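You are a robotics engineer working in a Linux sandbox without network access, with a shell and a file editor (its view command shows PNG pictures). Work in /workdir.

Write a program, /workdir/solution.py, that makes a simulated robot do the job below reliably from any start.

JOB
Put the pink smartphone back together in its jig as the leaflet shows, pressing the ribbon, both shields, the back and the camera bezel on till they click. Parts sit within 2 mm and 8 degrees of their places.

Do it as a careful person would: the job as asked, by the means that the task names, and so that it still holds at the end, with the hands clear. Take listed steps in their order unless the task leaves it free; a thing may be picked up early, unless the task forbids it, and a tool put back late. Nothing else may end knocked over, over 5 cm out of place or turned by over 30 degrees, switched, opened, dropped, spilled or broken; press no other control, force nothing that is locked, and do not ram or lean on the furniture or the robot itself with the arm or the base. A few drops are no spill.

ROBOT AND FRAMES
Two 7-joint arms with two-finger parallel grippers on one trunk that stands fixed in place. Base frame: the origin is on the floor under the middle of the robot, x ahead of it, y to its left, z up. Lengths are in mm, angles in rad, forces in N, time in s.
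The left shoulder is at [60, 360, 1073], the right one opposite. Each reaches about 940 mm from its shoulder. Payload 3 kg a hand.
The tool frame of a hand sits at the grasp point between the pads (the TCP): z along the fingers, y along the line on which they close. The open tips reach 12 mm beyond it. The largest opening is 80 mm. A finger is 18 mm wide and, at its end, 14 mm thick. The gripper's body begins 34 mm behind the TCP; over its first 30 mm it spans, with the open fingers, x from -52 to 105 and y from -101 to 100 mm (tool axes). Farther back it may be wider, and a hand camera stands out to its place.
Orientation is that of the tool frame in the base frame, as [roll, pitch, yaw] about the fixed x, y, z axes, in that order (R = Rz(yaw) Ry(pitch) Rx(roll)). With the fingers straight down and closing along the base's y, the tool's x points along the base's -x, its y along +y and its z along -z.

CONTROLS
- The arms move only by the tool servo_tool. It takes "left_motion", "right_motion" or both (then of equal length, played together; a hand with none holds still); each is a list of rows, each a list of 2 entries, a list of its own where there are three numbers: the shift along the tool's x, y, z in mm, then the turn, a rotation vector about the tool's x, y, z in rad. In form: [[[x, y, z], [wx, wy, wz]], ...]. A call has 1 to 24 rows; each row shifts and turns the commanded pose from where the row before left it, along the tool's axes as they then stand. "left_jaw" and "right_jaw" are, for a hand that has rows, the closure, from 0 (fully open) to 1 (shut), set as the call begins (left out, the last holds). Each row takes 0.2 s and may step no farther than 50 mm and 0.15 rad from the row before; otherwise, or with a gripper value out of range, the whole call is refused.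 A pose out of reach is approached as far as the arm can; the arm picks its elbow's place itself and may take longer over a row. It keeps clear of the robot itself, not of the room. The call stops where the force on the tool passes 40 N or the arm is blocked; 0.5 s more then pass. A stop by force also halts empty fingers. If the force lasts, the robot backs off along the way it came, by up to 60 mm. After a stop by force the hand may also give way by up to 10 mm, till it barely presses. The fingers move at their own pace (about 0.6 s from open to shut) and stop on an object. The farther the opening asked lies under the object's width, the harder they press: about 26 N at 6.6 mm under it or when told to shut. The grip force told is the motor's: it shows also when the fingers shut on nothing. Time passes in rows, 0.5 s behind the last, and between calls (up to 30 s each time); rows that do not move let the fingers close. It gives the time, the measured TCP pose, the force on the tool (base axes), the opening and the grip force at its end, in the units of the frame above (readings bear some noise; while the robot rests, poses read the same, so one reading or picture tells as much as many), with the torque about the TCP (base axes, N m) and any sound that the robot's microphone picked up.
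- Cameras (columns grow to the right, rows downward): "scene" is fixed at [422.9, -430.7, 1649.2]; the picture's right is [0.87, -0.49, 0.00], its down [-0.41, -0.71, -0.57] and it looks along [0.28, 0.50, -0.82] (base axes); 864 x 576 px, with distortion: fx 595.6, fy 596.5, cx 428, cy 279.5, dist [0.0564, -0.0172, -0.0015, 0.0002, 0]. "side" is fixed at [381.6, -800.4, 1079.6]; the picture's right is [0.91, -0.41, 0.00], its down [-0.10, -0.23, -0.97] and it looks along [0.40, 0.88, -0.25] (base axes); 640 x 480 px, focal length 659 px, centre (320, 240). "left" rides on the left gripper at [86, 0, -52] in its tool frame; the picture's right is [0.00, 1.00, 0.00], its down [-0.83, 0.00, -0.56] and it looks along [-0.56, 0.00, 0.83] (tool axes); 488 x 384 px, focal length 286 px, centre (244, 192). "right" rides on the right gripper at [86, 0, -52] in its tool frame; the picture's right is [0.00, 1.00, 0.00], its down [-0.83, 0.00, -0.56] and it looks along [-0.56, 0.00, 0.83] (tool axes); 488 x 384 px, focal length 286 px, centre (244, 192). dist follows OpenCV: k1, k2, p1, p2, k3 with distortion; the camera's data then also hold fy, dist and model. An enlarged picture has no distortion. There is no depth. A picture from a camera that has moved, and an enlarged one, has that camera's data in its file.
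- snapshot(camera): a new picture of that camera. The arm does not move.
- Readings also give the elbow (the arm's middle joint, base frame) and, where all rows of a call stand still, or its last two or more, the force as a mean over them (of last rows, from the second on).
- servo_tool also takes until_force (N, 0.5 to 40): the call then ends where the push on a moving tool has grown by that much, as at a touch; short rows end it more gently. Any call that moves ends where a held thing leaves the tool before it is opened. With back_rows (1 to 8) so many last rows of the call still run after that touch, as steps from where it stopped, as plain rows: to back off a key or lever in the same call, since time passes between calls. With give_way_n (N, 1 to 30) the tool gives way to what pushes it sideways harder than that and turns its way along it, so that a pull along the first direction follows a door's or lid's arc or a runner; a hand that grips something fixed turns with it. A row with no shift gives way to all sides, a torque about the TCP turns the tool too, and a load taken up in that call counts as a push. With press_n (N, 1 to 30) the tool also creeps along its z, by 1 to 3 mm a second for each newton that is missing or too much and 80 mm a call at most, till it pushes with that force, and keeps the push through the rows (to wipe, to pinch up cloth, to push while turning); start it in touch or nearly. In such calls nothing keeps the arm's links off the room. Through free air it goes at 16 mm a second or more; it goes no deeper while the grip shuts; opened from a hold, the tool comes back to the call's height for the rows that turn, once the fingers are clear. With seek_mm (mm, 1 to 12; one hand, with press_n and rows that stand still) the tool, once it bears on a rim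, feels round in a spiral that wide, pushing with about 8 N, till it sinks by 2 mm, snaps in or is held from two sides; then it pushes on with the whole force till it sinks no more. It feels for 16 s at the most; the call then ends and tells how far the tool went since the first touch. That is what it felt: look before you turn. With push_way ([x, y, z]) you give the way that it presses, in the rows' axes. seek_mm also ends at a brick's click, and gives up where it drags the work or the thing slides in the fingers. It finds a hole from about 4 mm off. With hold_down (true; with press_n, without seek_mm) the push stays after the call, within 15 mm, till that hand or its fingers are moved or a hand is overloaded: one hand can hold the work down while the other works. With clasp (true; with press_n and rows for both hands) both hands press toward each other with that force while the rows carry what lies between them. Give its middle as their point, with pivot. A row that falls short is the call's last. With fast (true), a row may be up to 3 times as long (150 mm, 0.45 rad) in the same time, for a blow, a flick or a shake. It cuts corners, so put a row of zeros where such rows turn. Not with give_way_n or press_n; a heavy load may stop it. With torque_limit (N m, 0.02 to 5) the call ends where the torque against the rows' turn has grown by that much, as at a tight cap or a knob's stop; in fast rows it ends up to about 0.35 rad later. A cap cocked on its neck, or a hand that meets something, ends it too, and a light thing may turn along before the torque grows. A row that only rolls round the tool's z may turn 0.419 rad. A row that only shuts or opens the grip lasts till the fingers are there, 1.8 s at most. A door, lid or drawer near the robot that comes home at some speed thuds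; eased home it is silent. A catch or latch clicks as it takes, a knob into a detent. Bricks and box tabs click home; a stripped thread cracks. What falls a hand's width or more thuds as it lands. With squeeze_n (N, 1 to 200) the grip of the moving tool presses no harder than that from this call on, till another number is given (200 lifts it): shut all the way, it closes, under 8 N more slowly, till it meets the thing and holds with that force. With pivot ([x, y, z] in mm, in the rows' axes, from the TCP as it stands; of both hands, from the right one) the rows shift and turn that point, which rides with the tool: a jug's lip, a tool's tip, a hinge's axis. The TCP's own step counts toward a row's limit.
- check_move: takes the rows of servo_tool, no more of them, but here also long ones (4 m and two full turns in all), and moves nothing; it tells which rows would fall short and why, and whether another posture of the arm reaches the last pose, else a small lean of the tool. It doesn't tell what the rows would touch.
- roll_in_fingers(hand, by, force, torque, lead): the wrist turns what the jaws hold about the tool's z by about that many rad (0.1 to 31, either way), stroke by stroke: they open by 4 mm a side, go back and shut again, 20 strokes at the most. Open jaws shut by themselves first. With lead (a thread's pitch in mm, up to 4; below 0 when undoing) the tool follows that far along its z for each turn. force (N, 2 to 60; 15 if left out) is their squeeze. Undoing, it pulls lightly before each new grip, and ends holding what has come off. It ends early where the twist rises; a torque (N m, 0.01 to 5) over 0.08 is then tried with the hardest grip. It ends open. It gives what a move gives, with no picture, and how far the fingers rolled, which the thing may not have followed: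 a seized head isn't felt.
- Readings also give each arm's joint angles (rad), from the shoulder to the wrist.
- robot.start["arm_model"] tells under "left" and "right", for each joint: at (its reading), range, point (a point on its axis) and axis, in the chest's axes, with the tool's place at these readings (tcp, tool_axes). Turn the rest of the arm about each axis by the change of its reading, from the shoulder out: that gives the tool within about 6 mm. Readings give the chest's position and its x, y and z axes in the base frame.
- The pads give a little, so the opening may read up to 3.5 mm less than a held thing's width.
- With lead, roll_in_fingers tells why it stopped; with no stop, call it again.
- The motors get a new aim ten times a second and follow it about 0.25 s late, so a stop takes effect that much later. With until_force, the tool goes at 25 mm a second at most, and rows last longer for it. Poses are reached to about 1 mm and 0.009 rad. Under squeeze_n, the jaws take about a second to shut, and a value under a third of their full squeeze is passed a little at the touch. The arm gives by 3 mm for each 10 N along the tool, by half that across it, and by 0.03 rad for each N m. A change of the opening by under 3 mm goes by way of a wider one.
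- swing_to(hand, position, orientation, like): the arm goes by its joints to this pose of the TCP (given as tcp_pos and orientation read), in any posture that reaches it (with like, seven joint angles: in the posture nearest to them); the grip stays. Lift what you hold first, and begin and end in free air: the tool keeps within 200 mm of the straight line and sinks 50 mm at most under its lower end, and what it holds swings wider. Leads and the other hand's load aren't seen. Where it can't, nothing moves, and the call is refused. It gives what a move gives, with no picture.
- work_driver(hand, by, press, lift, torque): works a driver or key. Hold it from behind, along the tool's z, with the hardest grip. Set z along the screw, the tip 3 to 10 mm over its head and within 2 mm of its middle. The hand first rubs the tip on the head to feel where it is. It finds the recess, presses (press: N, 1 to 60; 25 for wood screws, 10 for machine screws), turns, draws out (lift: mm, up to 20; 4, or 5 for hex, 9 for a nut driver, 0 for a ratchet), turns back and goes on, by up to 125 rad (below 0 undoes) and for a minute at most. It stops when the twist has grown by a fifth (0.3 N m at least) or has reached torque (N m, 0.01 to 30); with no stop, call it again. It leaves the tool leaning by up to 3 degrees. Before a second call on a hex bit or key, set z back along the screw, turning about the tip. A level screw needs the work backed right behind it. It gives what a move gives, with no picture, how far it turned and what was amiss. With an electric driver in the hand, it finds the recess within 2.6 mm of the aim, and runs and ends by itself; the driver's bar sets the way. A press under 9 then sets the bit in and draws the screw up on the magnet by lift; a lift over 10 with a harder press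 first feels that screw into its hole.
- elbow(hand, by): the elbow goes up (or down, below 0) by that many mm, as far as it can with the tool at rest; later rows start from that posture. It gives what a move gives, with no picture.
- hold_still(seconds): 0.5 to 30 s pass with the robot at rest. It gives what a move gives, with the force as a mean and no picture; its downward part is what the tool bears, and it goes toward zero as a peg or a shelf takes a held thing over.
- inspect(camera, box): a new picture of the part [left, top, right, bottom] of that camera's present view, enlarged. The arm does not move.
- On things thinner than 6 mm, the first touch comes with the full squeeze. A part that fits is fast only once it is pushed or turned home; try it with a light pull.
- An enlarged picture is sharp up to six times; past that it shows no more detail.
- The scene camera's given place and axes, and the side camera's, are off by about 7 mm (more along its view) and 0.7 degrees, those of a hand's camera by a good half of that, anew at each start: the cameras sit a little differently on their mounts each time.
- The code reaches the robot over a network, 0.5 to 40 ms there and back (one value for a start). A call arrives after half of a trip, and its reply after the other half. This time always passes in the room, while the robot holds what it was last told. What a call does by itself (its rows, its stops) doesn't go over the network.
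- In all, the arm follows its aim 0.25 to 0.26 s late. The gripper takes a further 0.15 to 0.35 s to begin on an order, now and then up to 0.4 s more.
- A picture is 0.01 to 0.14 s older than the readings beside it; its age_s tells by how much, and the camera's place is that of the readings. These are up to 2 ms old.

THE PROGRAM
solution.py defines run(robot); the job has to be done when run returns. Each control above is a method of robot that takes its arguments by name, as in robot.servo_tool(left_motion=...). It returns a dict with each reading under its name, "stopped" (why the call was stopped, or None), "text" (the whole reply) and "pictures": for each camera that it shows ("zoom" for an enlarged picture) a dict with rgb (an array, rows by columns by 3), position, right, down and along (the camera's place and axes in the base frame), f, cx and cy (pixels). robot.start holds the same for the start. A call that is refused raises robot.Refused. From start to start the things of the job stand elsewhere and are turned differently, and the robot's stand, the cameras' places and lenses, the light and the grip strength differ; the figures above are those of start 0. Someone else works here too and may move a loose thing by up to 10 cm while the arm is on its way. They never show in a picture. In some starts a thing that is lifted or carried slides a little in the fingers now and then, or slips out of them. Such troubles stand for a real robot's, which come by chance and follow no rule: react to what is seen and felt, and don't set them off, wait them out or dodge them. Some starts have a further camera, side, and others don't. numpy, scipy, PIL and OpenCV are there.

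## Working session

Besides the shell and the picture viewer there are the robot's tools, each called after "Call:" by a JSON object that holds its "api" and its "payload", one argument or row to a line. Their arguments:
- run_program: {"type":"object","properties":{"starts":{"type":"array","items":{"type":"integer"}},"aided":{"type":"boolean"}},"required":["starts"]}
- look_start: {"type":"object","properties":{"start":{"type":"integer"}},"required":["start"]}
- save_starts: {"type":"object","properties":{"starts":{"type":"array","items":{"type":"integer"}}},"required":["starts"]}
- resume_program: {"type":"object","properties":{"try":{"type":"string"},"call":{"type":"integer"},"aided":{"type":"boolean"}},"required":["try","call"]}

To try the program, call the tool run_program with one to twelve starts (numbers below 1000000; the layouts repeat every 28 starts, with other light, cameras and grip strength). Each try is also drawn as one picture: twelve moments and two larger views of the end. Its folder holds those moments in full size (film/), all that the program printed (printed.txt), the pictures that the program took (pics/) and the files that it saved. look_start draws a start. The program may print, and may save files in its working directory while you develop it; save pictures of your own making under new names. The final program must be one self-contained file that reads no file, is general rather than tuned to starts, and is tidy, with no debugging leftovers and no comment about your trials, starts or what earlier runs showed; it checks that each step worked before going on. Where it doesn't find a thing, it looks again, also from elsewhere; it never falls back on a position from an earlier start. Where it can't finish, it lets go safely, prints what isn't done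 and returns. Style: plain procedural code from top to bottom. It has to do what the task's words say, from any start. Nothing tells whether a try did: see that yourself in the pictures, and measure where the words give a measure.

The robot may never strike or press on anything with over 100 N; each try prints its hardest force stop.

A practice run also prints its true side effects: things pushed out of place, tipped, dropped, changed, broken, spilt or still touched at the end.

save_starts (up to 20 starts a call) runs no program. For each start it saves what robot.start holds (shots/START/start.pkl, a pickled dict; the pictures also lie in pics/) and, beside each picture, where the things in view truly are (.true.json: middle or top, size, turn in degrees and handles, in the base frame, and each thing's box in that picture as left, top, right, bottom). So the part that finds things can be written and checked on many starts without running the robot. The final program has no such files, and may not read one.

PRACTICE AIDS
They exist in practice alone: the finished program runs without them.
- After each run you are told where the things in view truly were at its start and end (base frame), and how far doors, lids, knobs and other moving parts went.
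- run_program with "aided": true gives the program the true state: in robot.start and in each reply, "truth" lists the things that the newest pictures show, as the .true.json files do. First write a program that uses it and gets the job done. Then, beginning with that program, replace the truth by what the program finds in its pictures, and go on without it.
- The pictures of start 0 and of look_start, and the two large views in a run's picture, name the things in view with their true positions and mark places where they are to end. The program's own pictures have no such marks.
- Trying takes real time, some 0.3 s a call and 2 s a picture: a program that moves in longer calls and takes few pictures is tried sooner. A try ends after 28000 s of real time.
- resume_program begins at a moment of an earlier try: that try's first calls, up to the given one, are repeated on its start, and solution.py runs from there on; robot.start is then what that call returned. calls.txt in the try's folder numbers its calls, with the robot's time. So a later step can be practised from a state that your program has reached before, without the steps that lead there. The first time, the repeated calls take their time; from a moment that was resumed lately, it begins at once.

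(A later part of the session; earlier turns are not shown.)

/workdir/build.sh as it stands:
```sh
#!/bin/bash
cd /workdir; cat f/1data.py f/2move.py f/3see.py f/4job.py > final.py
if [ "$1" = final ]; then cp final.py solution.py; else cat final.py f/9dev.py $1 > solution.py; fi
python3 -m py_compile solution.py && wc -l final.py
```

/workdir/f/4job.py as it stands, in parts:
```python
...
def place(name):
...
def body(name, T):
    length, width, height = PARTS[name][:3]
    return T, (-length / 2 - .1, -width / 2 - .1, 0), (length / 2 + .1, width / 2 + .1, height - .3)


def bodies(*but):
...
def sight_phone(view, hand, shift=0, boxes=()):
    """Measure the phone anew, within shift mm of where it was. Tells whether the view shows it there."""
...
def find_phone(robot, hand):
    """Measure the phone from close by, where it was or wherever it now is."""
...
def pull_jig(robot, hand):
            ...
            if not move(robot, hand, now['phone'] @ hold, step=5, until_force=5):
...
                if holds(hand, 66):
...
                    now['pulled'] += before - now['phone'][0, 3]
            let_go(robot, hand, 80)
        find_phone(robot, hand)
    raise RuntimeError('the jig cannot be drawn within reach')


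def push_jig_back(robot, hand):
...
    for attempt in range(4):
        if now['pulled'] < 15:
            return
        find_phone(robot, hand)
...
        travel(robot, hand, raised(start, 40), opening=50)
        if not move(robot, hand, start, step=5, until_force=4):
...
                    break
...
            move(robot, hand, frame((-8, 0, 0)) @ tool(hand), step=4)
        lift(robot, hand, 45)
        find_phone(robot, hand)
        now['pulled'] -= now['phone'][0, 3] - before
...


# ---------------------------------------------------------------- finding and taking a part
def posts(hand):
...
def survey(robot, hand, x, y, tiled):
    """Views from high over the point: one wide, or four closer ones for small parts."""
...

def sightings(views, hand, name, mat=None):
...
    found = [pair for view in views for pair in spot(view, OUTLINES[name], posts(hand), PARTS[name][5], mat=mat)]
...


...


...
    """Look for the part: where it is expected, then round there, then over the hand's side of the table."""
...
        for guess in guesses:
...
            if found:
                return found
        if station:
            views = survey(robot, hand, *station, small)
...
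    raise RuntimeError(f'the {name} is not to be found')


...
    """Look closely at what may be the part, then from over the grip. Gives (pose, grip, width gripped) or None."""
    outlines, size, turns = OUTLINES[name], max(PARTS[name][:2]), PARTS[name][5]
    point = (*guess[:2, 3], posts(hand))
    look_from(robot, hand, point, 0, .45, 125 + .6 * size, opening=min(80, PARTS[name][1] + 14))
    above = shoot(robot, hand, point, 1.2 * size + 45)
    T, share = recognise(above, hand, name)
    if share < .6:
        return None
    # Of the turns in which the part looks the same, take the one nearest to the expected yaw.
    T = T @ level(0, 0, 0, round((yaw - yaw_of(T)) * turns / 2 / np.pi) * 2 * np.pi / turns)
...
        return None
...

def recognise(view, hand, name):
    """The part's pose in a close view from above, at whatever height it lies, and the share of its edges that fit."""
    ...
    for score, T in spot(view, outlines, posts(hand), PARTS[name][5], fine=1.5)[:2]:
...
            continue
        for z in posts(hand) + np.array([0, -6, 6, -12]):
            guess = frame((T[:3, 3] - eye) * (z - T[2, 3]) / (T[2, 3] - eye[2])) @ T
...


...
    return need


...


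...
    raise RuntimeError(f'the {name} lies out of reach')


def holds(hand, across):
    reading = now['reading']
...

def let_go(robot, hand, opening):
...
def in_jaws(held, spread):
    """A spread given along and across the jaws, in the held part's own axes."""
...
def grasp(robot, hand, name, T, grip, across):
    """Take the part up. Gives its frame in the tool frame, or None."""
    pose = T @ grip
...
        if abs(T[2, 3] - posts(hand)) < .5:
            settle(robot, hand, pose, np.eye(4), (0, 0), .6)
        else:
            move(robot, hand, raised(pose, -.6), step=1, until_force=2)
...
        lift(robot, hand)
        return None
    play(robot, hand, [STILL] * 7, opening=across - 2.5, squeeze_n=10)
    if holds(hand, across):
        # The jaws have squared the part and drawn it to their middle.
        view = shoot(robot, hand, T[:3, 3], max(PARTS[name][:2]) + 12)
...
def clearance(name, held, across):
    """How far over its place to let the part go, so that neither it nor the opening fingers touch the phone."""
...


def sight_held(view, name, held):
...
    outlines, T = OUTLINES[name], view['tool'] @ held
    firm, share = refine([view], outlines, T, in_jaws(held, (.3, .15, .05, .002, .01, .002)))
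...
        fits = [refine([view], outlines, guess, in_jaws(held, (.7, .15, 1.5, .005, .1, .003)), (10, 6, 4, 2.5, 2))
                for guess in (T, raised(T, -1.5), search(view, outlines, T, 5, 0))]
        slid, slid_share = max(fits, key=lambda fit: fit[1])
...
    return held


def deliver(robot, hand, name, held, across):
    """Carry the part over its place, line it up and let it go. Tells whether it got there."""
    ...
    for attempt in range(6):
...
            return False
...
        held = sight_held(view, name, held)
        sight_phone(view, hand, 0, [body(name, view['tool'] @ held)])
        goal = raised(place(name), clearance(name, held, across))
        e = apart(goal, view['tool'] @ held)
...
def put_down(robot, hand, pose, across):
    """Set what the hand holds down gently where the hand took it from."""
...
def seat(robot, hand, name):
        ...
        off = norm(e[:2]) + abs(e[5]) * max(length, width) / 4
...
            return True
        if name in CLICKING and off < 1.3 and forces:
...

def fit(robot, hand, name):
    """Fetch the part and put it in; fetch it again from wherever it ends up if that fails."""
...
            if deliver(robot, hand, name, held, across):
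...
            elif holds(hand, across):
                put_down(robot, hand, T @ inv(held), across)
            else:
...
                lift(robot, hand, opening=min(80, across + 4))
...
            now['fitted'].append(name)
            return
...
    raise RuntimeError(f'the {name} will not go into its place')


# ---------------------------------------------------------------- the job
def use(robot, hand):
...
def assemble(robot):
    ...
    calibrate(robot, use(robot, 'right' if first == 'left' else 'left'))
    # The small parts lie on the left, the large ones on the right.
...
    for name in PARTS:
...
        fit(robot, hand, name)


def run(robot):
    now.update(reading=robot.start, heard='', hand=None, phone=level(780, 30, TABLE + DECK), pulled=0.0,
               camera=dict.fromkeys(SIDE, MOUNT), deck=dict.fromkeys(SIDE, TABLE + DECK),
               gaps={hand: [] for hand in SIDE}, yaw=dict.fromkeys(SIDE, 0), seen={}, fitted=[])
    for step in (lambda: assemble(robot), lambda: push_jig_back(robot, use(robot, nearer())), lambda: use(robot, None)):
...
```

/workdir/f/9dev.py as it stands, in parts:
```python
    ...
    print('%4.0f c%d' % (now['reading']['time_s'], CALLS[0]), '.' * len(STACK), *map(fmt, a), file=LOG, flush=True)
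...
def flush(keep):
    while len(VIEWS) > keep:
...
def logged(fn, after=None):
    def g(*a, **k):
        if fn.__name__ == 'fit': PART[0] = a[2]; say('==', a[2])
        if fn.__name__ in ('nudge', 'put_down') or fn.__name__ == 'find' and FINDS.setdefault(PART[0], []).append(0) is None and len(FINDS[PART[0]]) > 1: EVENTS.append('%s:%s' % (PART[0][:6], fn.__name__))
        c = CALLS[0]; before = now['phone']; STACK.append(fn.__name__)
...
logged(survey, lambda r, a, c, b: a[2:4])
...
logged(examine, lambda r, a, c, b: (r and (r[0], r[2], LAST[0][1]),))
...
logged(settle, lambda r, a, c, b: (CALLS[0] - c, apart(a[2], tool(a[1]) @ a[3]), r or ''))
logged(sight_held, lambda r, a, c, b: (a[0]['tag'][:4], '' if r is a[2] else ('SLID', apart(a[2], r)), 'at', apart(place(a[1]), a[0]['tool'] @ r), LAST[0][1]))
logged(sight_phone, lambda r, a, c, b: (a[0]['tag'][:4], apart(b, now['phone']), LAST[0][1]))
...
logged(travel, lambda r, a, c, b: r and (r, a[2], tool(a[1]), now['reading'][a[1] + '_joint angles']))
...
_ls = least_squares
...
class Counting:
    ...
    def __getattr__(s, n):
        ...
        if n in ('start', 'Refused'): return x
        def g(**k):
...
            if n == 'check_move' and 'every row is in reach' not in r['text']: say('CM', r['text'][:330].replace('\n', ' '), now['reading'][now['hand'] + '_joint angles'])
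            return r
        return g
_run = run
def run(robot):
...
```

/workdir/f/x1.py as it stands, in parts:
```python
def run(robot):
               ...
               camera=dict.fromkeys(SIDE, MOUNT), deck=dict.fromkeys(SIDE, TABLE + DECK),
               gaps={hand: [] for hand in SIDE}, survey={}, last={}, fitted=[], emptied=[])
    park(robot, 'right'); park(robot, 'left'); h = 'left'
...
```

```bash
cd /workdir && python3 - <<'E'
s=open('f/4job.py').read()
def rep(a,b,cnt=1):
    global s
    assert s.count(a)==cnt,(a,s.count(a))
    s=s.replace(a,b)
def between(a,b,new):
    global s
    i=s.index(a); j=s.index(b,i); s=s[:i]+new+s[j:]
rep('''    return T, (-length / 2 - .1, -width / 2 - .1, 0), (length / 2 + .1, width / 2 + .1, height - .3)
''','''    return T, (-length / 2 - .1, -width / 2 - .1, 0), (length / 2 + .1, width / 2 + .1, height - .3)
''')
rep('''                play(robot, hand, [STILL] * 7, opening=0, squeeze_n=12)
                if holds(hand, 66):
                    move(robot, hand, frame((-distance, 0, 0)) @ tool(hand), step=8)
                    now['phone'] = tool(hand) @ inv(hold)
                    now['pulled'] += before - now['phone'][0, 3]
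            let_go(robot, hand, 80)
        find_phone(robot, hand)
''','''                play(robot, hand, [STILL] * 7, opening=0, squeeze_n=16)
                if holds(hand, 66):
                    # Bearing down keeps the chassis from riding up over the jig's stops.
                    play(robot, hand, [STILL] * 4, press_n=6, push_way=downward(hand))
                    move(robot, hand, frame((-distance, 0, 0)) @ tool(hand), step=7, press_n=6, push_way=downward(hand))
                    now['phone'] = level(*(tool(hand) @ inv(hold))[:3, 3], yaw_of(now['phone']))
                    now['pulled'] += before - now['phone'][0, 3]
            let_go(robot, hand, 80)
        find_phone(robot, hand)
''')
between('def push_jig_back','# ---------------------------------------------------------------- finding and taking','''def push_jig_back(robot, hand):
    """Push the jig, slowly and by its near end, as far as it was drawn."""
    for attempt in range(4):
        if now['pulled'] < 15:
            return
        find_phone(robot, hand)
        before, gap = now['phone'][0, 3], 6
        start = level(*carry(now['phone'], (-88 - 9 - gap, 0, 0))[:2], TABLE + 17, yaw_of(now['phone'])) @ leaning(0)
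        travel(robot, hand, raised(start, 40), opening=50)
        if not move(robot, hand, start, step=5, until_force=4):
            for _ in range(4):
                if not move(robot, hand, frame((now['pulled'] + gap, 0, 0)) @ start, step=.6, until_force=15):
                    break
            now['phone'] = frame((tool(hand)[0, 3] - start[0, 3] - gap, 0, 0)) @ now['phone']
            move(robot, hand, frame((-8, 0, 0)) @ tool(hand), step=4)
        lift(robot, hand, 45)
        find_phone(robot, hand)
        now['pulled'] -= now['phone'][0, 3] - before
    if now['pulled'] > 15:
        raise RuntimeError('the jig is not back in its place')


''')
between('def sightings','def recognise','''def sightings(views, hand, name, mat=None):
    """Where the part may be in these views, likeliest first; never where another part has been fitted."""
    found = [pair for view in views for pair in spot(view, OUTLINES[name], posts(hand), PARTS[name][5], mat=mat)]
    return [T for _, T in distinct([(score, T) for score, T in found if not is_fitted(T, name)], max(PARTS[name][:2]) / 2)[:3]]


def is_fitted(T, name):
    """Whether what was taken for this part, at T, is another part of its layer that is already in the phone."""
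    return any(norm(T[:2, 3] - place(other)[:2, 3]) < 5 and PARTS[other][3][2] == PARTS[name][3][2] for other in now['fitted'])


def find(robot, hand, name, guesses, yaw, misses):
    """Look for the part: where it is expected, then round there, then over the hand's side of the table."""
    small, side = hand == 'left', SIDE[hand]
    x, y = guesses[0][:2, 3] if guesses else (750, 200 * side)
    for station in ((x, y), (750, 275 * side), (x + 40, y - 80 * side), (670, 100 * side), None):
        for guess in guesses:
            found = examine(robot, hand, name, guess, yaw, misses)
            if found:
                return found
        if station:
            views = survey(robot, hand, *station, small)
            guesses = sightings(views, hand, name) if small else sightings(views, hand, name, TEAL)[:2] + sightings(views, hand, name)[:2]
    raise RuntimeError(f'the {name} is not to be found')


def examine(robot, hand, name, guess, yaw, misses):
    """Look closely at what may be the part, then from over the grip. Gives (pose, grip, width gripped) or None."""
    outlines, size, turns = OUTLINES[name], max(PARTS[name][:2]), PARTS[name][5]
    point = (*guess[:2, 3], posts(hand))
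    look_from(robot, hand, point, 0, .45, 125 + .6 * size, opening=min(80, PARTS[name][1] + 14))
    above = shoot(robot, hand, point, 1.2 * size + 45)
    T, share = recognise(above, hand, name)
    if share < .6:
        return None
    # Of the turns in which the part looks the same, take the one nearest to the expected yaw.
    T = T @ level(0, 0, 0, round((yaw - yaw_of(T)) * turns / 2 / np.pi) * 2 * np.pi / turns)
    T, grip, across = choose_grip(robot, hand, name, T, misses)
    margin = 14 if abs(T[2, 3] - posts(hand)) < 2 else 8
    if travel(robot, hand, raised(T @ grip, max(22, posts(hand) + 22 - T[2, 3])), opening=min(80, across + margin)):
        return None
    close = shoot(robot, hand, T[:3, 3], size + 22)
    T, share = measure([close, above], outlines, T, 4, .03)
    if np.arccos(min(1, T[2, 2])) * size < 1.5:
        z = posts(hand) if abs(T[2, 3] - posts(hand)) < 1.2 else T[2, 3]
        T, share = refine([close], outlines, level(*T[:2, 3], z, yaw_of(T)), LYING)
    return (T, grip, across) if share > .55 else None


''')
rep('''        if any(norm(T[:2, 3] - place(other)[:2, 3]) < 4 and PARTS[other][3][2] == PARTS[name][3][2]
               for other in now['fitted'] if other != name):
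            continue
''','''        if is_fitted(T, name):
            continue
''')
between('def grips','def holds','''def headroom(pose, across, margin, boxes):
    """How far the tool must rise from the pose for its fingers, opened margin mm a side, to clear the boxes."""
    tips = carry(pose, [(x, side * (across / 2 + y), 12) for x in range(-9, 10) for y in range(15 + margin) for side in (1, -1)])
    need = -np.inf
    for T, low, high in boxes:
        own = carry(inv(T), tips)
        over = ((own[:, :2] > np.array(low[:2]) - 1) & (own[:, :2] < np.array(high[:2]) + 1)).all(1)
        need = np.max(high[2] + .3 - own[over, 2], initial=need)
    return need


def phone_boxes():
    return [(now['phone'], (-69, -33, -9), (69, 33, .5)), *bodies()]


def choose_grip(robot, hand, name, T, misses):
    """The part's pose, a tool frame in it that has room and reach, and the width gripped. Each miss skips a choice."""
    length, width, _, _, depth, turns = PARTS[name]
    # Where the other parts stand or stood there are posts, and so there are where this one has fallen off its own.
    stands = [body(other, seen[0]) for other, seen in now['seen'].items()
              if seen and (other != name or abs(T[2, 3] - posts(hand)) > 2)]
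    choices = []
    for turn in np.array([0, -.5, .5, 1]) * np.pi:
        same = round(turn * turns / 2 / np.pi) * 2 * np.pi / turns
        pose, across = T @ level(0, 0, 0, same), length if abs(turn - same) > 1 else width
        grips = [level(0, 0, 0, turn - same) @ frame((-2.5, 0, depth)) @ fingertips(lean) for lean in (.25, .45)]
        if across < 70 and abs(turn - same) < 2 and abs(yaw_of(pose @ grips[0])) < 2.3:
            need = headroom(pose @ grips[0], across, 5, stands + phone_boxes())
            choices.append((max(0, need) // 1.5, pose, grips, across))
    choices.sort(key=lambda choice: choice[0])
    for k in range(len(choices)):
        _, pose, grips, across = choices[(k + misses) % len(choices)]
        for grip in grips:
            if reachable(robot, hand, raised(pose @ grip, 25), pose @ grip, raised(place(name) @ grip, 25), place(name) @ grip):
                return pose, grip, across
    raise RuntimeError(f'the {name} lies out of reach')


''')
between('''    pose = T @ grip
    if not move''','''    if holds(hand, across):
        # The jaws''','''    pose = T @ grip
    if not move(robot, hand, raised(pose, 2), step=5, until_force=3):
        if abs(T[2, 3] - posts(hand)) < .5:
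            settle(robot, hand, pose, np.eye(4), (0, 0), .6)
        else:
            move(robot, hand, raised(pose, -.6), step=1, until_force=2)
    if tool(hand)[2, 3] - pose[2, 3] > OUTLINES[name][0][5] - PARTS[name][4] + .5:
        lift(robot, hand)
        return None
    play(robot, hand, [STILL] * 7, opening=across - 2.5, squeeze_n=10)
''')
between('''    tips = carry(frame(PARTS[name][3]) @ inv(held),''','def deliver','''    return max(headroom(place(name) @ inv(held), across, 3, phone_boxes()), 1.5 if name in CLICKING else 2) + .85


def sight_held(view, name, held):
    """The part's frame in the tool frame, in case it has slid in the fingers."""
    outlines, T = OUTLINES[name], view['tool'] @ held
    firm, share = refine([view], outlines, T, in_jaws(held, (.3, .15, .05, .002, .01, .002)))
    moved = norm(firm[:3, 3] - T[:3, 3]) > .3
    if moved or share < .7:
        fits = [refine([view], outlines, guess, in_jaws(held, (.7, .15, 1.5, .005, .1, .003)), (10, 6, 4, 2.5, 2))
                for guess in (T, raised(T, -1.5), search(view, outlines, T, 5, 0))]
        slid, slid_share = max(fits, key=lambda fit: fit[1])
        if slid_share > max(.55, share + (-.02 if moved else .15)):
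            return inv(view['tool']) @ slid
    return held


''')
rep('''        view = shoot(robot, hand, (tool(hand) @ held)[:3, 3], max(length, .8 * width) + 30)
        held = sight_held(view, name, held) if holds(hand, across) else None
        if held is None or not (sight_phone(view, hand, 0, [body(name, view['tool'] @ held)]) or name == 'back'):
            return False
''','''        if not holds(hand, across):
            return False
        view = shoot(robot, hand, (tool(hand) @ held)[:3, 3], max(25, length, .8 * width) + 30)
        held = sight_held(view, name, held)
        sight_phone(view, hand, 0, [body(name, view['tool'] @ held)])
''')
rep('''        if clicked and proud < 1.3 and off < 1.5:
''','''        if (clicked or not forces) and e[2] < .65 and proud < 1.7 and off < 1.5:
''')
between('def fit(robot','# ---------------------------------------------------------------- the job','''def fit(robot, hand, name):
    """Fetch the part and put it in; fetch it again from wherever it ends up if that fails."""
    guesses, yaw, misses = now['seen'][name], now['yaw'][hand], 0
    for attempt in range(9):
        T, grip, across = find(robot, hand, name, guesses, yaw, misses)
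        if attempt == 0 and abs(T[2, 3] - posts(hand)) < .5:
            now['seen'] = {other: [S for S in seen if norm(S[:2, 3] - T[:2, 3]) > 12] for other, seen in now['seen'].items()}
            now['seen'][name], now['yaw'][hand] = [T], yaw_of(T)
        held, now['heard'] = grasp(robot, hand, name, T, grip, across), ''
        misses = misses + (attempt > 0) if held is None else 0
        if held is not None:
            if deliver(robot, hand, name, held, across):
                T = place(name)
            elif holds(hand, across):
                put_down(robot, hand, T @ inv(held), across)
            else:
                T = tool(hand) @ held
                lift(robot, hand, opening=min(80, across + 4))
        if norm(T[:2, 3] - place(name)[:2, 3]) < 5 and seat(robot, hand, name):
            now['fitted'].append(name)
            return
        guesses, yaw = [T], yaw_of(T)
    raise RuntimeError(f'the {name} will not go into its place')


''')
between('''    for name in PARTS:
        # The small''','def run','''    # The small parts lie on the left, the large ones on the right.
    hands = {name: 'left' if max(PARTS[name][:2]) < 42 else 'right' for name in PARTS}
    for name in PARTS:
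        hand = use(robot, hands[name])
        if name not in now['seen']:
            small = hand == 'left'
            views = survey(robot, hand, 750, 290 if small else -230, small)
            now['seen'].update({other: sightings(views, hand, other, None if small else TEAL)
                                for other in PARTS if hands[other] == hand})
        fit(robot, hand, name)


''')
rep("survey={}, last={}, fitted=[], emptied=[])","yaw=dict.fromkeys(SIDE, 0), seen={}, fitted=[])")
open('f/4job.py','w').write(s)
s=open('f/9dev.py').read()
rep("or fn.__name__ == 'find' and a[4]: EVENTS","or fn.__name__ == 'find' and FINDS.setdefault(PART[0], []).append(0) is None and len(FINDS[PART[0]]) > 1: EVENTS")
rep("CALLS = [0]\n","CALLS = [0]; FINDS = {}\n")
rep("        def g(**k): CALLS[0] += 1; return x(**k)\n","""        def g(**k):
            CALLS[0] += 1; r = x(**k)
            if n == 'check_move' and 'every row is in reach' not in r['text']: say('CM', r['text'][:330].replace('\\n', ' '), now['reading'][now['hand'] + '_joint angles'])
            return r
""")
rep("logged(reachable, lambda r, a, c, b: None if r else a[2:])","logged(reachable, lambda r, a, c, b: None if r else (a[3], a[5]))")
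rep("logged(sightings, lambda r, a, c, b: r)","logged(sightings, lambda r, a, c, b: (a[2], *r))")
rep("(r is not None and (apart(a[2], r), 'at', apart(place(a[1]), a[0]['tool'] @ r)), LAST[0][1]))" if False else "r is not None and (apart(a[2], r), 'at', apart(place(a[1]), a[0]['tool'] @ r)), LAST[0][1]))","'' if r is a[2] else ('SLID', apart(a[2], r)), 'at', apart(place(a[1]), a[0]['tool'] @ r), LAST[0][1]))")
open('f/9dev.py','w').write(s)
E
./build.sh
```

```text
917 final.py
```

Call:
{"api": "run_program", "payload": {
  "starts": [1,0,5,14],
  "aided": true
}}

```text
start 1: the program ran to its end; ended at 1048 s after 698 calls; force stops 2, the hardest at 40 N; side effects: none; picture: runs/036_start1/film.png
truly, at the start (base frame, mm): blue logic board middle [756.0, 283.0, 754.0], turned -90.0 degrees; green socket board middle [755.0, 219.0, 754.0], turned -90.0 degrees; loudspeaker module middle [755.0, 165.0, 755.0], turned -90.0 degrees; large silver camera middle [694.0, 289.0, 756.0], turned -90.0 degrees; gold wide camera middle [694.0, 231.0, 756.0], turned -90.0 degrees; small black camera middle [693.0, 173.0, 755.0], turned -90.0 degrees; red earpiece middle [638.0, 290.0, 755.0], turned -90.0 degrees; coin motor middle [638.0, 231.0, 755.0], turned -90.0 degrees; silver flat battery middle [811.0, -158.0, 755.0], turned -91.0 degrees; orange ribbon strip middle [795.0, -234.0, 753.0], turned -91.0 degrees; steel upper shield middle [717.0, -156.0, 755.0], turned -91.0 degrees; black lower shield middle [674.0, -219.0, 755.0], turned -91.0 degrees; pink back shell middle [760.0, -317.0, 756.0], turned -91.0 degrees; camera bezel middle [637.0, 174.0, 754.0], turned -90.0 degrees; white sorting board middle [694.0, 231.0, 746.0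], turned -90.0 degrees; teal sorting board middle [751.0, -235.0, 748.0], turned -91.0 degrees
truly, at the end (base frame, mm): blue logic board middle [805.0, -25.0, 758.0], turned -89.0 degrees; green socket board middle [712.0, -17.0, 758.0], turned -89.0 degrees; loudspeaker module middle [713.0, -39.0, 759.0], turned -89.0 degrees; large silver camera middle [824.0, 4.0, 760.0], turned -89.0 degrees; gold wide camera middle [809.0, 4.0, 760.0], turned -89.0 degrees; red earpiece middle [828.0, -18.0, 759.0], turned -89.0 degrees; coin motor middle [712.0, 4.0, 759.0], turned -94.0 degrees; silver flat battery middle [756.0, -18.0, 759.0], turned -89.0 degrees; orange ribbon strip middle [755.0, -18.0, 761.0], turned -89.0 degrees; steel upper shield middle [811.0, -25.0, 761.0], turned -91.0 degrees; black lower shield middle [712.0, -19.0, 761.0], turned -89.0 degrees; pink back shell middle [768.0, -18.0, 761.0], turned -89.0 degrees; camera bezel middle [817.0, 4.0, 764.0], turned -89.0 degrees; white sorting board middle [694.0, 231.0, 746.0], turned -90.0 degrees; teal sorting board middle [751.0, -235.0, 748.0], turned -91.0 degrees
The phone is together.
calls 698 pics 185 batter:stopped in row 9 (right h batter:find back:nudge back:nudge back:nudge back:nudge back:nudge back:find bezel:snap, pop bezel:pop, pop

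start 0: the program ran to its end; ended at 936 s after 661 calls; force stops 3, the hardest at 40 N; side effects: none; picture: runs/036_start0/film.png
truly, at the start (base frame, mm): blue logic board middle [818.0, 368.0, 754.0], turned -111.0 degrees; green socket board middle [795.0, 309.0, 754.0], turned -111.0 degrees; loudspeaker module middle [775.0, 258.0, 755.0], turned -111.0 degrees; large silver camera middle [762.0, 397.0, 756.0], turned -111.0 degrees; gold wide camera middle [741.0, 342.0, 756.0], turned -111.0 degrees; small black camera middle [720.0, 288.0, 755.0], turned -111.0 degrees; red earpiece middle [710.0, 417.0, 755.0], turned -111.0 degrees; coin motor middle [689.0, 363.0, 755.0], turned -111.0 degrees; silver flat battery middle [837.0, -162.0, 755.0], turned -64.0 degrees; orange ribbon strip middle [858.0, -236.0, 753.0], turned -64.0 degrees; steel upper shield middle [753.0, -203.0, 755.0], turned -64.0 degrees; black lower shield middle [743.0, -279.0, 755.0], turned -64.0 degrees; pink back shell middle [864.0, -327.0, 756.0], turned -64.0 degrees; camera bezel middle [668.0, 309.0, 754.0], turned -111.0 degrees; white sorting board middle [741.0, 342.0, 746.0], turned -111.0 degrees; pink phone chassis middle [815.0, 80.0, 757.0], turned -90.0 degrees
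truly, at the end (base frame, mm): blue logic board middle [849.0, 69.0, 758.0], turned -90.0 degrees; green socket board middle [756.0, 78.0, 758.0], turned -90.0 degrees; loudspeaker module middle [757.0, 56.0, 759.0], turned -90.0 degrees; large silver camera middle [869.0, 97.0, 760.0], turned -90.0 degrees; gold wide camera middle [854.0, 97.0, 760.0], turned -90.0 degrees; small black camera middle [872.0, 57.0, 759.0], turned -90.0 degrees; red earpiece middle [872.0, 76.0, 759.0], turned -90.0 degrees; coin motor middle [756.0, 99.0, 759.0], turned -79.0 degrees; silver flat battery middle [800.0, 76.0, 759.0], turned -90.0 degrees; orange ribbon strip middle [800.0, 77.0, 761.0], turned -90.0 degrees; steel upper shield middle [855.0, 68.0, 761.0], turned -90.0 degrees; black lower shield middle [756.0, 77.0, 761.0], turned -90.0 degrees; pink back shell middle [812.0, 77.0, 761.0], turned -90.0 degrees; camera bezel middle [862.0, 97.0, 764.0], turned -91.0 degrees; white sorting board middle [741.0, 342.0, 746.0], turned -111.0 degrees; teal sorting board middle [819.0, -258.0, 748.0], turned -64.0 degrees
The phone is together.
calls 661 pics 165 socket:nudge coin m:nudge bezel:snap, pop bezel:pop, pop bezel:nudge

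start 5: the program ran to its end; ended at 1204 s after 849 calls; force stops 2, the hardest at 40 N; side effects: none; picture: runs/036_start5/film.png
truly, at the start (base frame, mm): blue logic board middle [777.0, 418.0, 754.0], turned -91.0 degrees; green socket board middle [776.0, 354.0, 754.0], turned -91.0 degrees; loudspeaker module middle [775.0, 300.0, 755.0], turned -91.0 degrees; large silver camera middle [715.0, 425.0, 756.0], turned -91.0 degrees; gold wide camera middle [714.0, 367.0, 756.0], turned -91.0 degrees; small black camera middle [713.0, 309.0, 755.0], turned -91.0 degrees; red earpiece middle [659.0, 426.0, 755.0], turned -91.0 degrees; coin motor middle [658.0, 368.0, 755.0], turned -91.0 degrees; silver flat battery middle [817.0, -98.0, 755.0], turned -98.0 degrees; orange ribbon strip middle [793.0, -171.0, 753.0], turned -98.0 degrees; steel upper shield middle [724.0, -84.0, 755.0], turned -98.0 degrees; black lower shield middle [674.0, -142.0, 755.0], turned -98.0 degrees; pink back shell middle [747.0, -249.0, 756.0], turned -98.0 degrees; camera bezel middle [657.0, 310.0, 754.0], turned -91.0 degrees; white sorting board middle [714.0, 367.0, 746.0], turned -91.0 degrees
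truly, at the end (base frame, mm): blue logic board middle [855.0, 73.0, 758.0], turned -90.0 degrees; green socket board middle [762.0, 82.0, 758.0], turned -90.0 degrees; loudspeaker module middle [763.0, 61.0, 759.0], turned -90.0 degrees; large silver camera middle [874.0, 102.0, 760.0], turned -90.0 degrees; gold wide camera middle [859.0, 102.0, 760.0], turned -90.0 degrees; small black camera middle [878.0, 61.0, 759.0], turned -90.0 degrees; red earpiece middle [878.0, 80.0, 759.0], turned -90.0 degrees; coin motor middle [762.0, 103.0, 759.0], turned -101.0 degrees; silver flat battery middle [806.0, 81.0, 759.0], turned -90.0 degrees; orange ribbon strip middle [806.0, 81.0, 761.0], turned -89.0 degrees; steel upper shield middle [861.0, 73.0, 761.0], turned -91.0 degrees; black lower shield middle [762.0, 81.0, 761.0], turned -90.0 degrees; pink back shell middle [817.0, 81.0, 761.0], turned -90.0 degrees; camera bezel middle [867.0, 102.0, 764.0], turned -91.0 degrees; white sorting board middle [714.0, 367.0, 746.0], turned -91.0 degrees; teal sorting board middle [749.0, -167.0, 748.0], turned -98.0 degrees
The phone is together.
calls 849 pics 183 socket:nudge socket:nudge coin m:put_down coin m:find batter:stopped in row 9 (right h batter:find batter:stopped in row 3 (right h batter:find batter:find bezel:snap, pop bezel:pop, pop

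start 14: the program ran to its end; ended at 975 s after 708 calls; force stops 2, the hardest at 40 N; side effects: none; picture: runs/036_start14/film.png
truly, at the start (base frame, mm): blue logic board middle [885.0, 458.0, 754.0], turned -88.0 degrees; green socket board middle [887.0, 394.0, 754.0], turned -88.0 degrees; loudspeaker module middle [889.0, 340.0, 755.0], turned -88.0 degrees; large silver camera middle [823.0, 462.0, 756.0], turned -88.0 degrees; gold wide camera middle [825.0, 404.0, 756.0], turned -88.0 degrees; silver flat battery middle [745.0, -8.0, 755.0], turned -80.0 degrees; orange ribbon strip middle [744.0, -85.0, 753.0], turned -80.0 degrees; steel upper shield middle [652.0, -24.0, 755.0], turned -80.0 degrees; black lower shield middle [621.0, -94.0, 755.0], turned -80.0 degrees; pink back shell middle [724.0, -174.0, 756.0], turned -80.0 degrees; camera bezel middle [770.0, 344.0, 754.0], turned -88.0 degrees; teal sorting board middle [701.0, -95.0, 748.0], turned -80.0 degrees
truly, at the end (base frame, mm): blue logic board middle [804.0, 119.0, 758.0], turned -90.0 degrees; green socket board middle [712.0, 129.0, 758.0], turned -90.0 degrees; loudspeaker module middle [712.0, 107.0, 759.0], turned -90.0 degrees; large silver camera middle [824.0, 147.0, 760.0], turned -90.0 degrees; silver flat battery middle [756.0, 127.0, 759.0], turned -90.0 degrees; orange ribbon strip middle [756.0, 127.0, 761.0], turned -91.0 degrees; steel upper shield middle [810.0, 119.0, 761.0], turned -92.0 degrees; black lower shield middle [711.0, 127.0, 761.0], turned -90.0 degrees; pink back shell middle [767.0, 127.0, 761.0], turned -90.0 degrees; camera bezel middle [817.0, 148.0, 764.0], turned -91.0 degrees; teal sorting board middle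 [701.0, -95.0, 748.0], turned -80.0 degrees; pink phone chassis middle [767.0, 127.0, 757.0], turned -90.0 degrees; white sorting board middle [825.0, 404.0, 746.0], turned -88.0 degrees; aluminium phone jig middle [767.0, 127.0, 749.0], turned -91.0 degrees
The phone is together.
calls 708 pics 159 bezel:snap, pop bezel:pop, pop
```

```bash
cd /workdir; grep -A200 "== back" runs/036_start14/log.txt | grep -v "sight_phone\|measure\|settle\|recognise" | cut -c1-230; for s in 0 1 5; do echo; grep -A200 "== bezel" runs/036_start$s/log.txt | grep "!\|press\|inspect\|nudge\|push_jig" | cut -c1-230; done
```

```text
 721 c556  == back
 727 c561 .. examine (<724.3 -173.7 753.6 y9.6 t0.8> 66 1.00)
 735 c566 . grasp [-0.81 0.09 0.03 | -0.0 -0.3 0.0] w 65.30 9.50 1.00
 740 c570 .. sight_held n135  at [-0.51 -1.39 8.58 | 0.1 -0.1 0.1] 0.88
 760 c589 .. sight_held n136  at [-0.47 -0.04 2.69 | 0.1 -0.1 0.1] 0.98
 764 c594 .. sight_held n137  at [0.28 0.13 2.23 | 0.1 -0.1 0.1] 0.99
 768 c596 . deliver True
 772 c600 .. inspect_place [0.38 0.19 0.56 | -0.5 0.3 -0.4]
 783 c603 ... ! snap  <641.8 129.4 775.8 y-0.8> w 0.00 F (-3.10 -5.20 10.30)
 785 c604 .. press True
 789 c608 .. inspect_place [0.27 0.30 -0.87 | 0.0 0.6 -0.0]
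 789 c608 . seat True
 789 c608  fit None
 794 c610  == bezel
 802 c615 .. examine (<770.2 344.0 752.8 y1.7> 17 1.00)
 815 c623 . grasp [0.08 -0.03 -0.43 | 0.0 0.2 0.0] w 16.80 9.00 0.99
 820 c627 .. sight_held n146  at [1.77 -0.98 6.24 | 0.1 -0.0 0.2] 0.98
 831 c639 .. sight_held n147  at [0.12 0.29 2.48 | 0.1 -0.0 0.2] 0.98
 848 c657 .. sight_held n148  at [-0.31 0.21 1.97 | 0.1 -0.0 0.2] 0.98
 852 c659 . deliver True
 856 c663 .. inspect_place [-0.11 0.14 1.11 | -0.2 -0.4 0.1]
 866 c666 ... ! snap, pop  <689.8 149.1 777.3 y-1.0> w 0.20 F (-2.80 0.60 11.00)
 867 c667 .. press False
 872 c671 .. inspect_place [0.01 -0.01 -0.29 | 0.4 0.1 0.1]
 884 c675 .. press False
 888 c679 .. inspect_place [0.08 -0.02 -0.34 | -0.6 -0.0 0.0]
 899 c682 ... ! pop, pop  <691.0 147.9 776.7 y-0.9> w 0.00 F (-10.90 3.40 27.50)
 900 c683 .. press False
 904 c687 .. inspect_place [0.09 0.29 0.14 | 2.8 -0.4 0.1]
 904 c687 . seat True
 904 c687  fit None
 906 c689 . find_phone left <640.4 129.1 758.7 y-0.3> 128.04
 924 c694 . !  stopped in row 2 (left hand): the force on the tool passed its limit at 40 N (the readings <565.2 128.9 758.4 y-0.6> w 49.60 F (-1.80 -0.40 0.80)
 929 c695 . !  stopped in row 23 (left hand): the force on the tool passed its limit at 40 N (the reading <575.9 127.5 759.8 y-0.6> w 49.60 F (-0.50 -0.50 0.70)
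 971 c706 . find_phone left <766.9 127.2 758.7 y-0.5> 128.04
 971 c706  push_jig_back left <766.9 127.2 758.7 y-0.5> 1.46

 767 c585 .. inspect_place [0.36 0.21 1.12 | 1.6 0.3 -0.3]
 776 c588 ... ! snap, pop  <738.8 99.3 777.3 y-0.7> w 0.00 F (-3.00 1.70 12.00)
 778 c589 .. press False
 782 c593 .. inspect_place [0.09 0.10 -0.05 | 0.9 0.1 -0.3]
 794 c597 .. press False
 797 c601 .. inspect_place [0.12 -0.01 -0.10 | -0.6 0.3 -0.3]
 807 c604 ... ! pop, pop  <738.6 99.1 776.8 y-0.3> w 0.60 F (-12.80 4.70 29.30)
 808 c605 ... ! snap  <737.9 99.3 786.1 y-0.3> w 0.60 F (-0.60 0.30 0.50)
 808 c605 .. press True
 812 c609 .. inspect_place [0.09 -0.03 0.89 | -0.8 0.0 -0.5]
 821 c613 ... !  stopped in row 5 (left hand): the force on the tool changed by as much as was asked; the c <743.1 99.0 779.4 y-1.0 t14.7> w 0.20 F (0.30 -0.80 0.90)
 824 c615 .. nudge None
 828 c619 .. inspect_place [0.11 -0.01 -0.27 | -0.4 0.0 -0.5]
 842 c625 . !  stopped in row 3 (left hand): the force on the tool changed by as much as was asked; the c <599.3 78.5 757.4 y0.0> w 50.70 F (-0.20 -0.50 -0.10)
 847 c626 . !  stopped in row 19 (left hand): the force on the tool changed by as much as was asked; the  <608.1 78.2 757.0 y0.0> w 50.70 F (0.20 -0.30 0.20)
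 852 c627 . !  stopped in row 24 (left hand): the force on the tool changed by as much as was asked; the  <619.5 78.7 758.2 y0.0> w 50.70 F (0.30 0.90 0.40)
 855 c628 . !  stopped in row 11 (left hand): the force on the tool changed by as much as was asked; the  <623.3 77.7 757.1 y-0.0> w 50.70 F (-0.40 1.30 -0.40)
 872 c637 . !  stopped in row 18 (left hand): the force on the tool passed its limit at 40 N (the reading <626.1 78.1 759.4 y-0.1> w 50.00 F (-1.70 -0.90 -0.10)
 874 c638 . !  stopped in row 7 (left hand): the force on the tool changed by as much as was asked; the c <627.1 77.0 759.2 y-0.1> w 50.10 F (-0.70 -0.40 -0.60)
 878 c639 . !  stopped in row 20 (left hand): the force on the tool passed its limit at 40 N (the reading <638.4 77.5 760.6 y-0.1> w 49.80 F (-0.30 0.10 0.80)
 892 c642 . !  stopped in row 11 (left hand): the force on the tool passed its limit at 40 N (the reading <671.1 77.7 761.2 y-0.1> w 50.20 F (-1.80 -0.20 0.10)
 912 c652 . !  stopped in row 3 (left hand): the force on the tool changed by as much as was asked; the c <679.0 77.8 756.9 y-0.2> w 49.90 F (0.30 0.00 0.90)
 932 c659  push_jig_back left <811.6 76.7 758.8 y-0.3> 1.70

 904 c640 .. inspect_place [0.21 0.48 1.50 | 3.4 -0.3 0.2]
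 914 c643 ... ! snap, pop  <693.2 -0.5 777.3 y-0.1> w 0.00 F (-3.40 0.70 10.50)
 916 c644 .. press False
 920 c648 .. inspect_place [0.05 -0.12 0.02 | -0.6 0.1 0.1]
 932 c652 .. press False
 936 c656 .. inspect_place [-0.01 0.03 0.22 | -1.4 0.0 0.1]
 947 c659 ... ! pop, pop  <694.7 -0.1 776.6 y0.1> w 0.00 F (-11.40 7.00 28.80)
 948 c660 .. press False
 952 c664 .. inspect_place [0.05 0.13 -0.13 | 0.5 -0.2 0.0]
 975 c672 . !  stopped in row 15 (right hand): the force on the tool changed by as much as was asked; the <560.1 -22.4 756.7 y0.3> w 50.10 F (-1.00 0.20 -0.40)
 989 c675 . !  stopped in row 16 (right hand): the force on the tool changed by as much as was asked; the <595.7 -22.4 757.1 y0.3> w 50.10 F (-0.20 -0.10 0.00)
1000 c678 . !  stopped in row 1 (right hand): the force on the tool changed by as much as was asked; the  <623.2 -22.1 756.8 y0.8> w 50.10 F (-1.90 1.00 -0.30)
1008 c680 . !  stopped in row 10 (right hand): the force on the tool passed its limit at 40 N (the readin <642.1 -21.7 756.8 y0.8> w 50.10 F (-0.10 0.50 0.20)
1034 c691 . !  stopped in row 8 (right hand): the force on the tool passed its limit at 40 N (the reading <664.8 -20.5 757.1 y0.9> w 50.60 F (-0.80 0.40 0.60)
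1044 c696  push_jig_back right <768.0 -18.2 758.6 y1.0> 1.54

1085 c804 .. inspect_place [0.35 -0.08 2.01 | 0.2 -0.9 -0.9]
1095 c807 ... ! snap, pop  <745.5 102.7 777.2 y-0.1> w 0.20 F (-2.70 0.60 11.30)
1097 c808 .. press False
1101 c812 .. inspect_place [0.19 0.02 -0.32 | 1.4 0.2 -1.0]
1113 c816 .. press False
1117 c820 .. inspect_place [0.18 0.02 -0.07 | 1.2 -0.5 -1.0]
1128 c823 ... ! pop, pop  <744.2 101.2 776.7 y0.1> w 0.70 F (-9.80 4.70 27.50)
1130 c824 .. press False
1133 c828 .. inspect_place [0.22 0.09 -0.16 | 2.0 -0.3 -1.1]
1160 c836 . !  stopped in row 7 (left hand): the force on the tool passed its limit at 40 N (the readings <634.7 81.3 759.1 y0.1> w 49.80 F (-0.10 -0.40 0.40)
1172 c839 . !  stopped in row 5 (left hand): the force on the tool passed its limit at 40 N (the readings <664.5 81.2 759.7 y0.1> w 49.80 F (-0.70 0.90 0.40)
1187 c842 . !  stopped in row 18 (left hand): the force on the tool changed by as much as was asked; the  <703.1 80.9 760.3 y0.1> w 49.80 F (-1.10 -0.50 -0.70)
1201 c848  push_jig_back left <817.3 80.8 759.2 y0.2> 2.14
```

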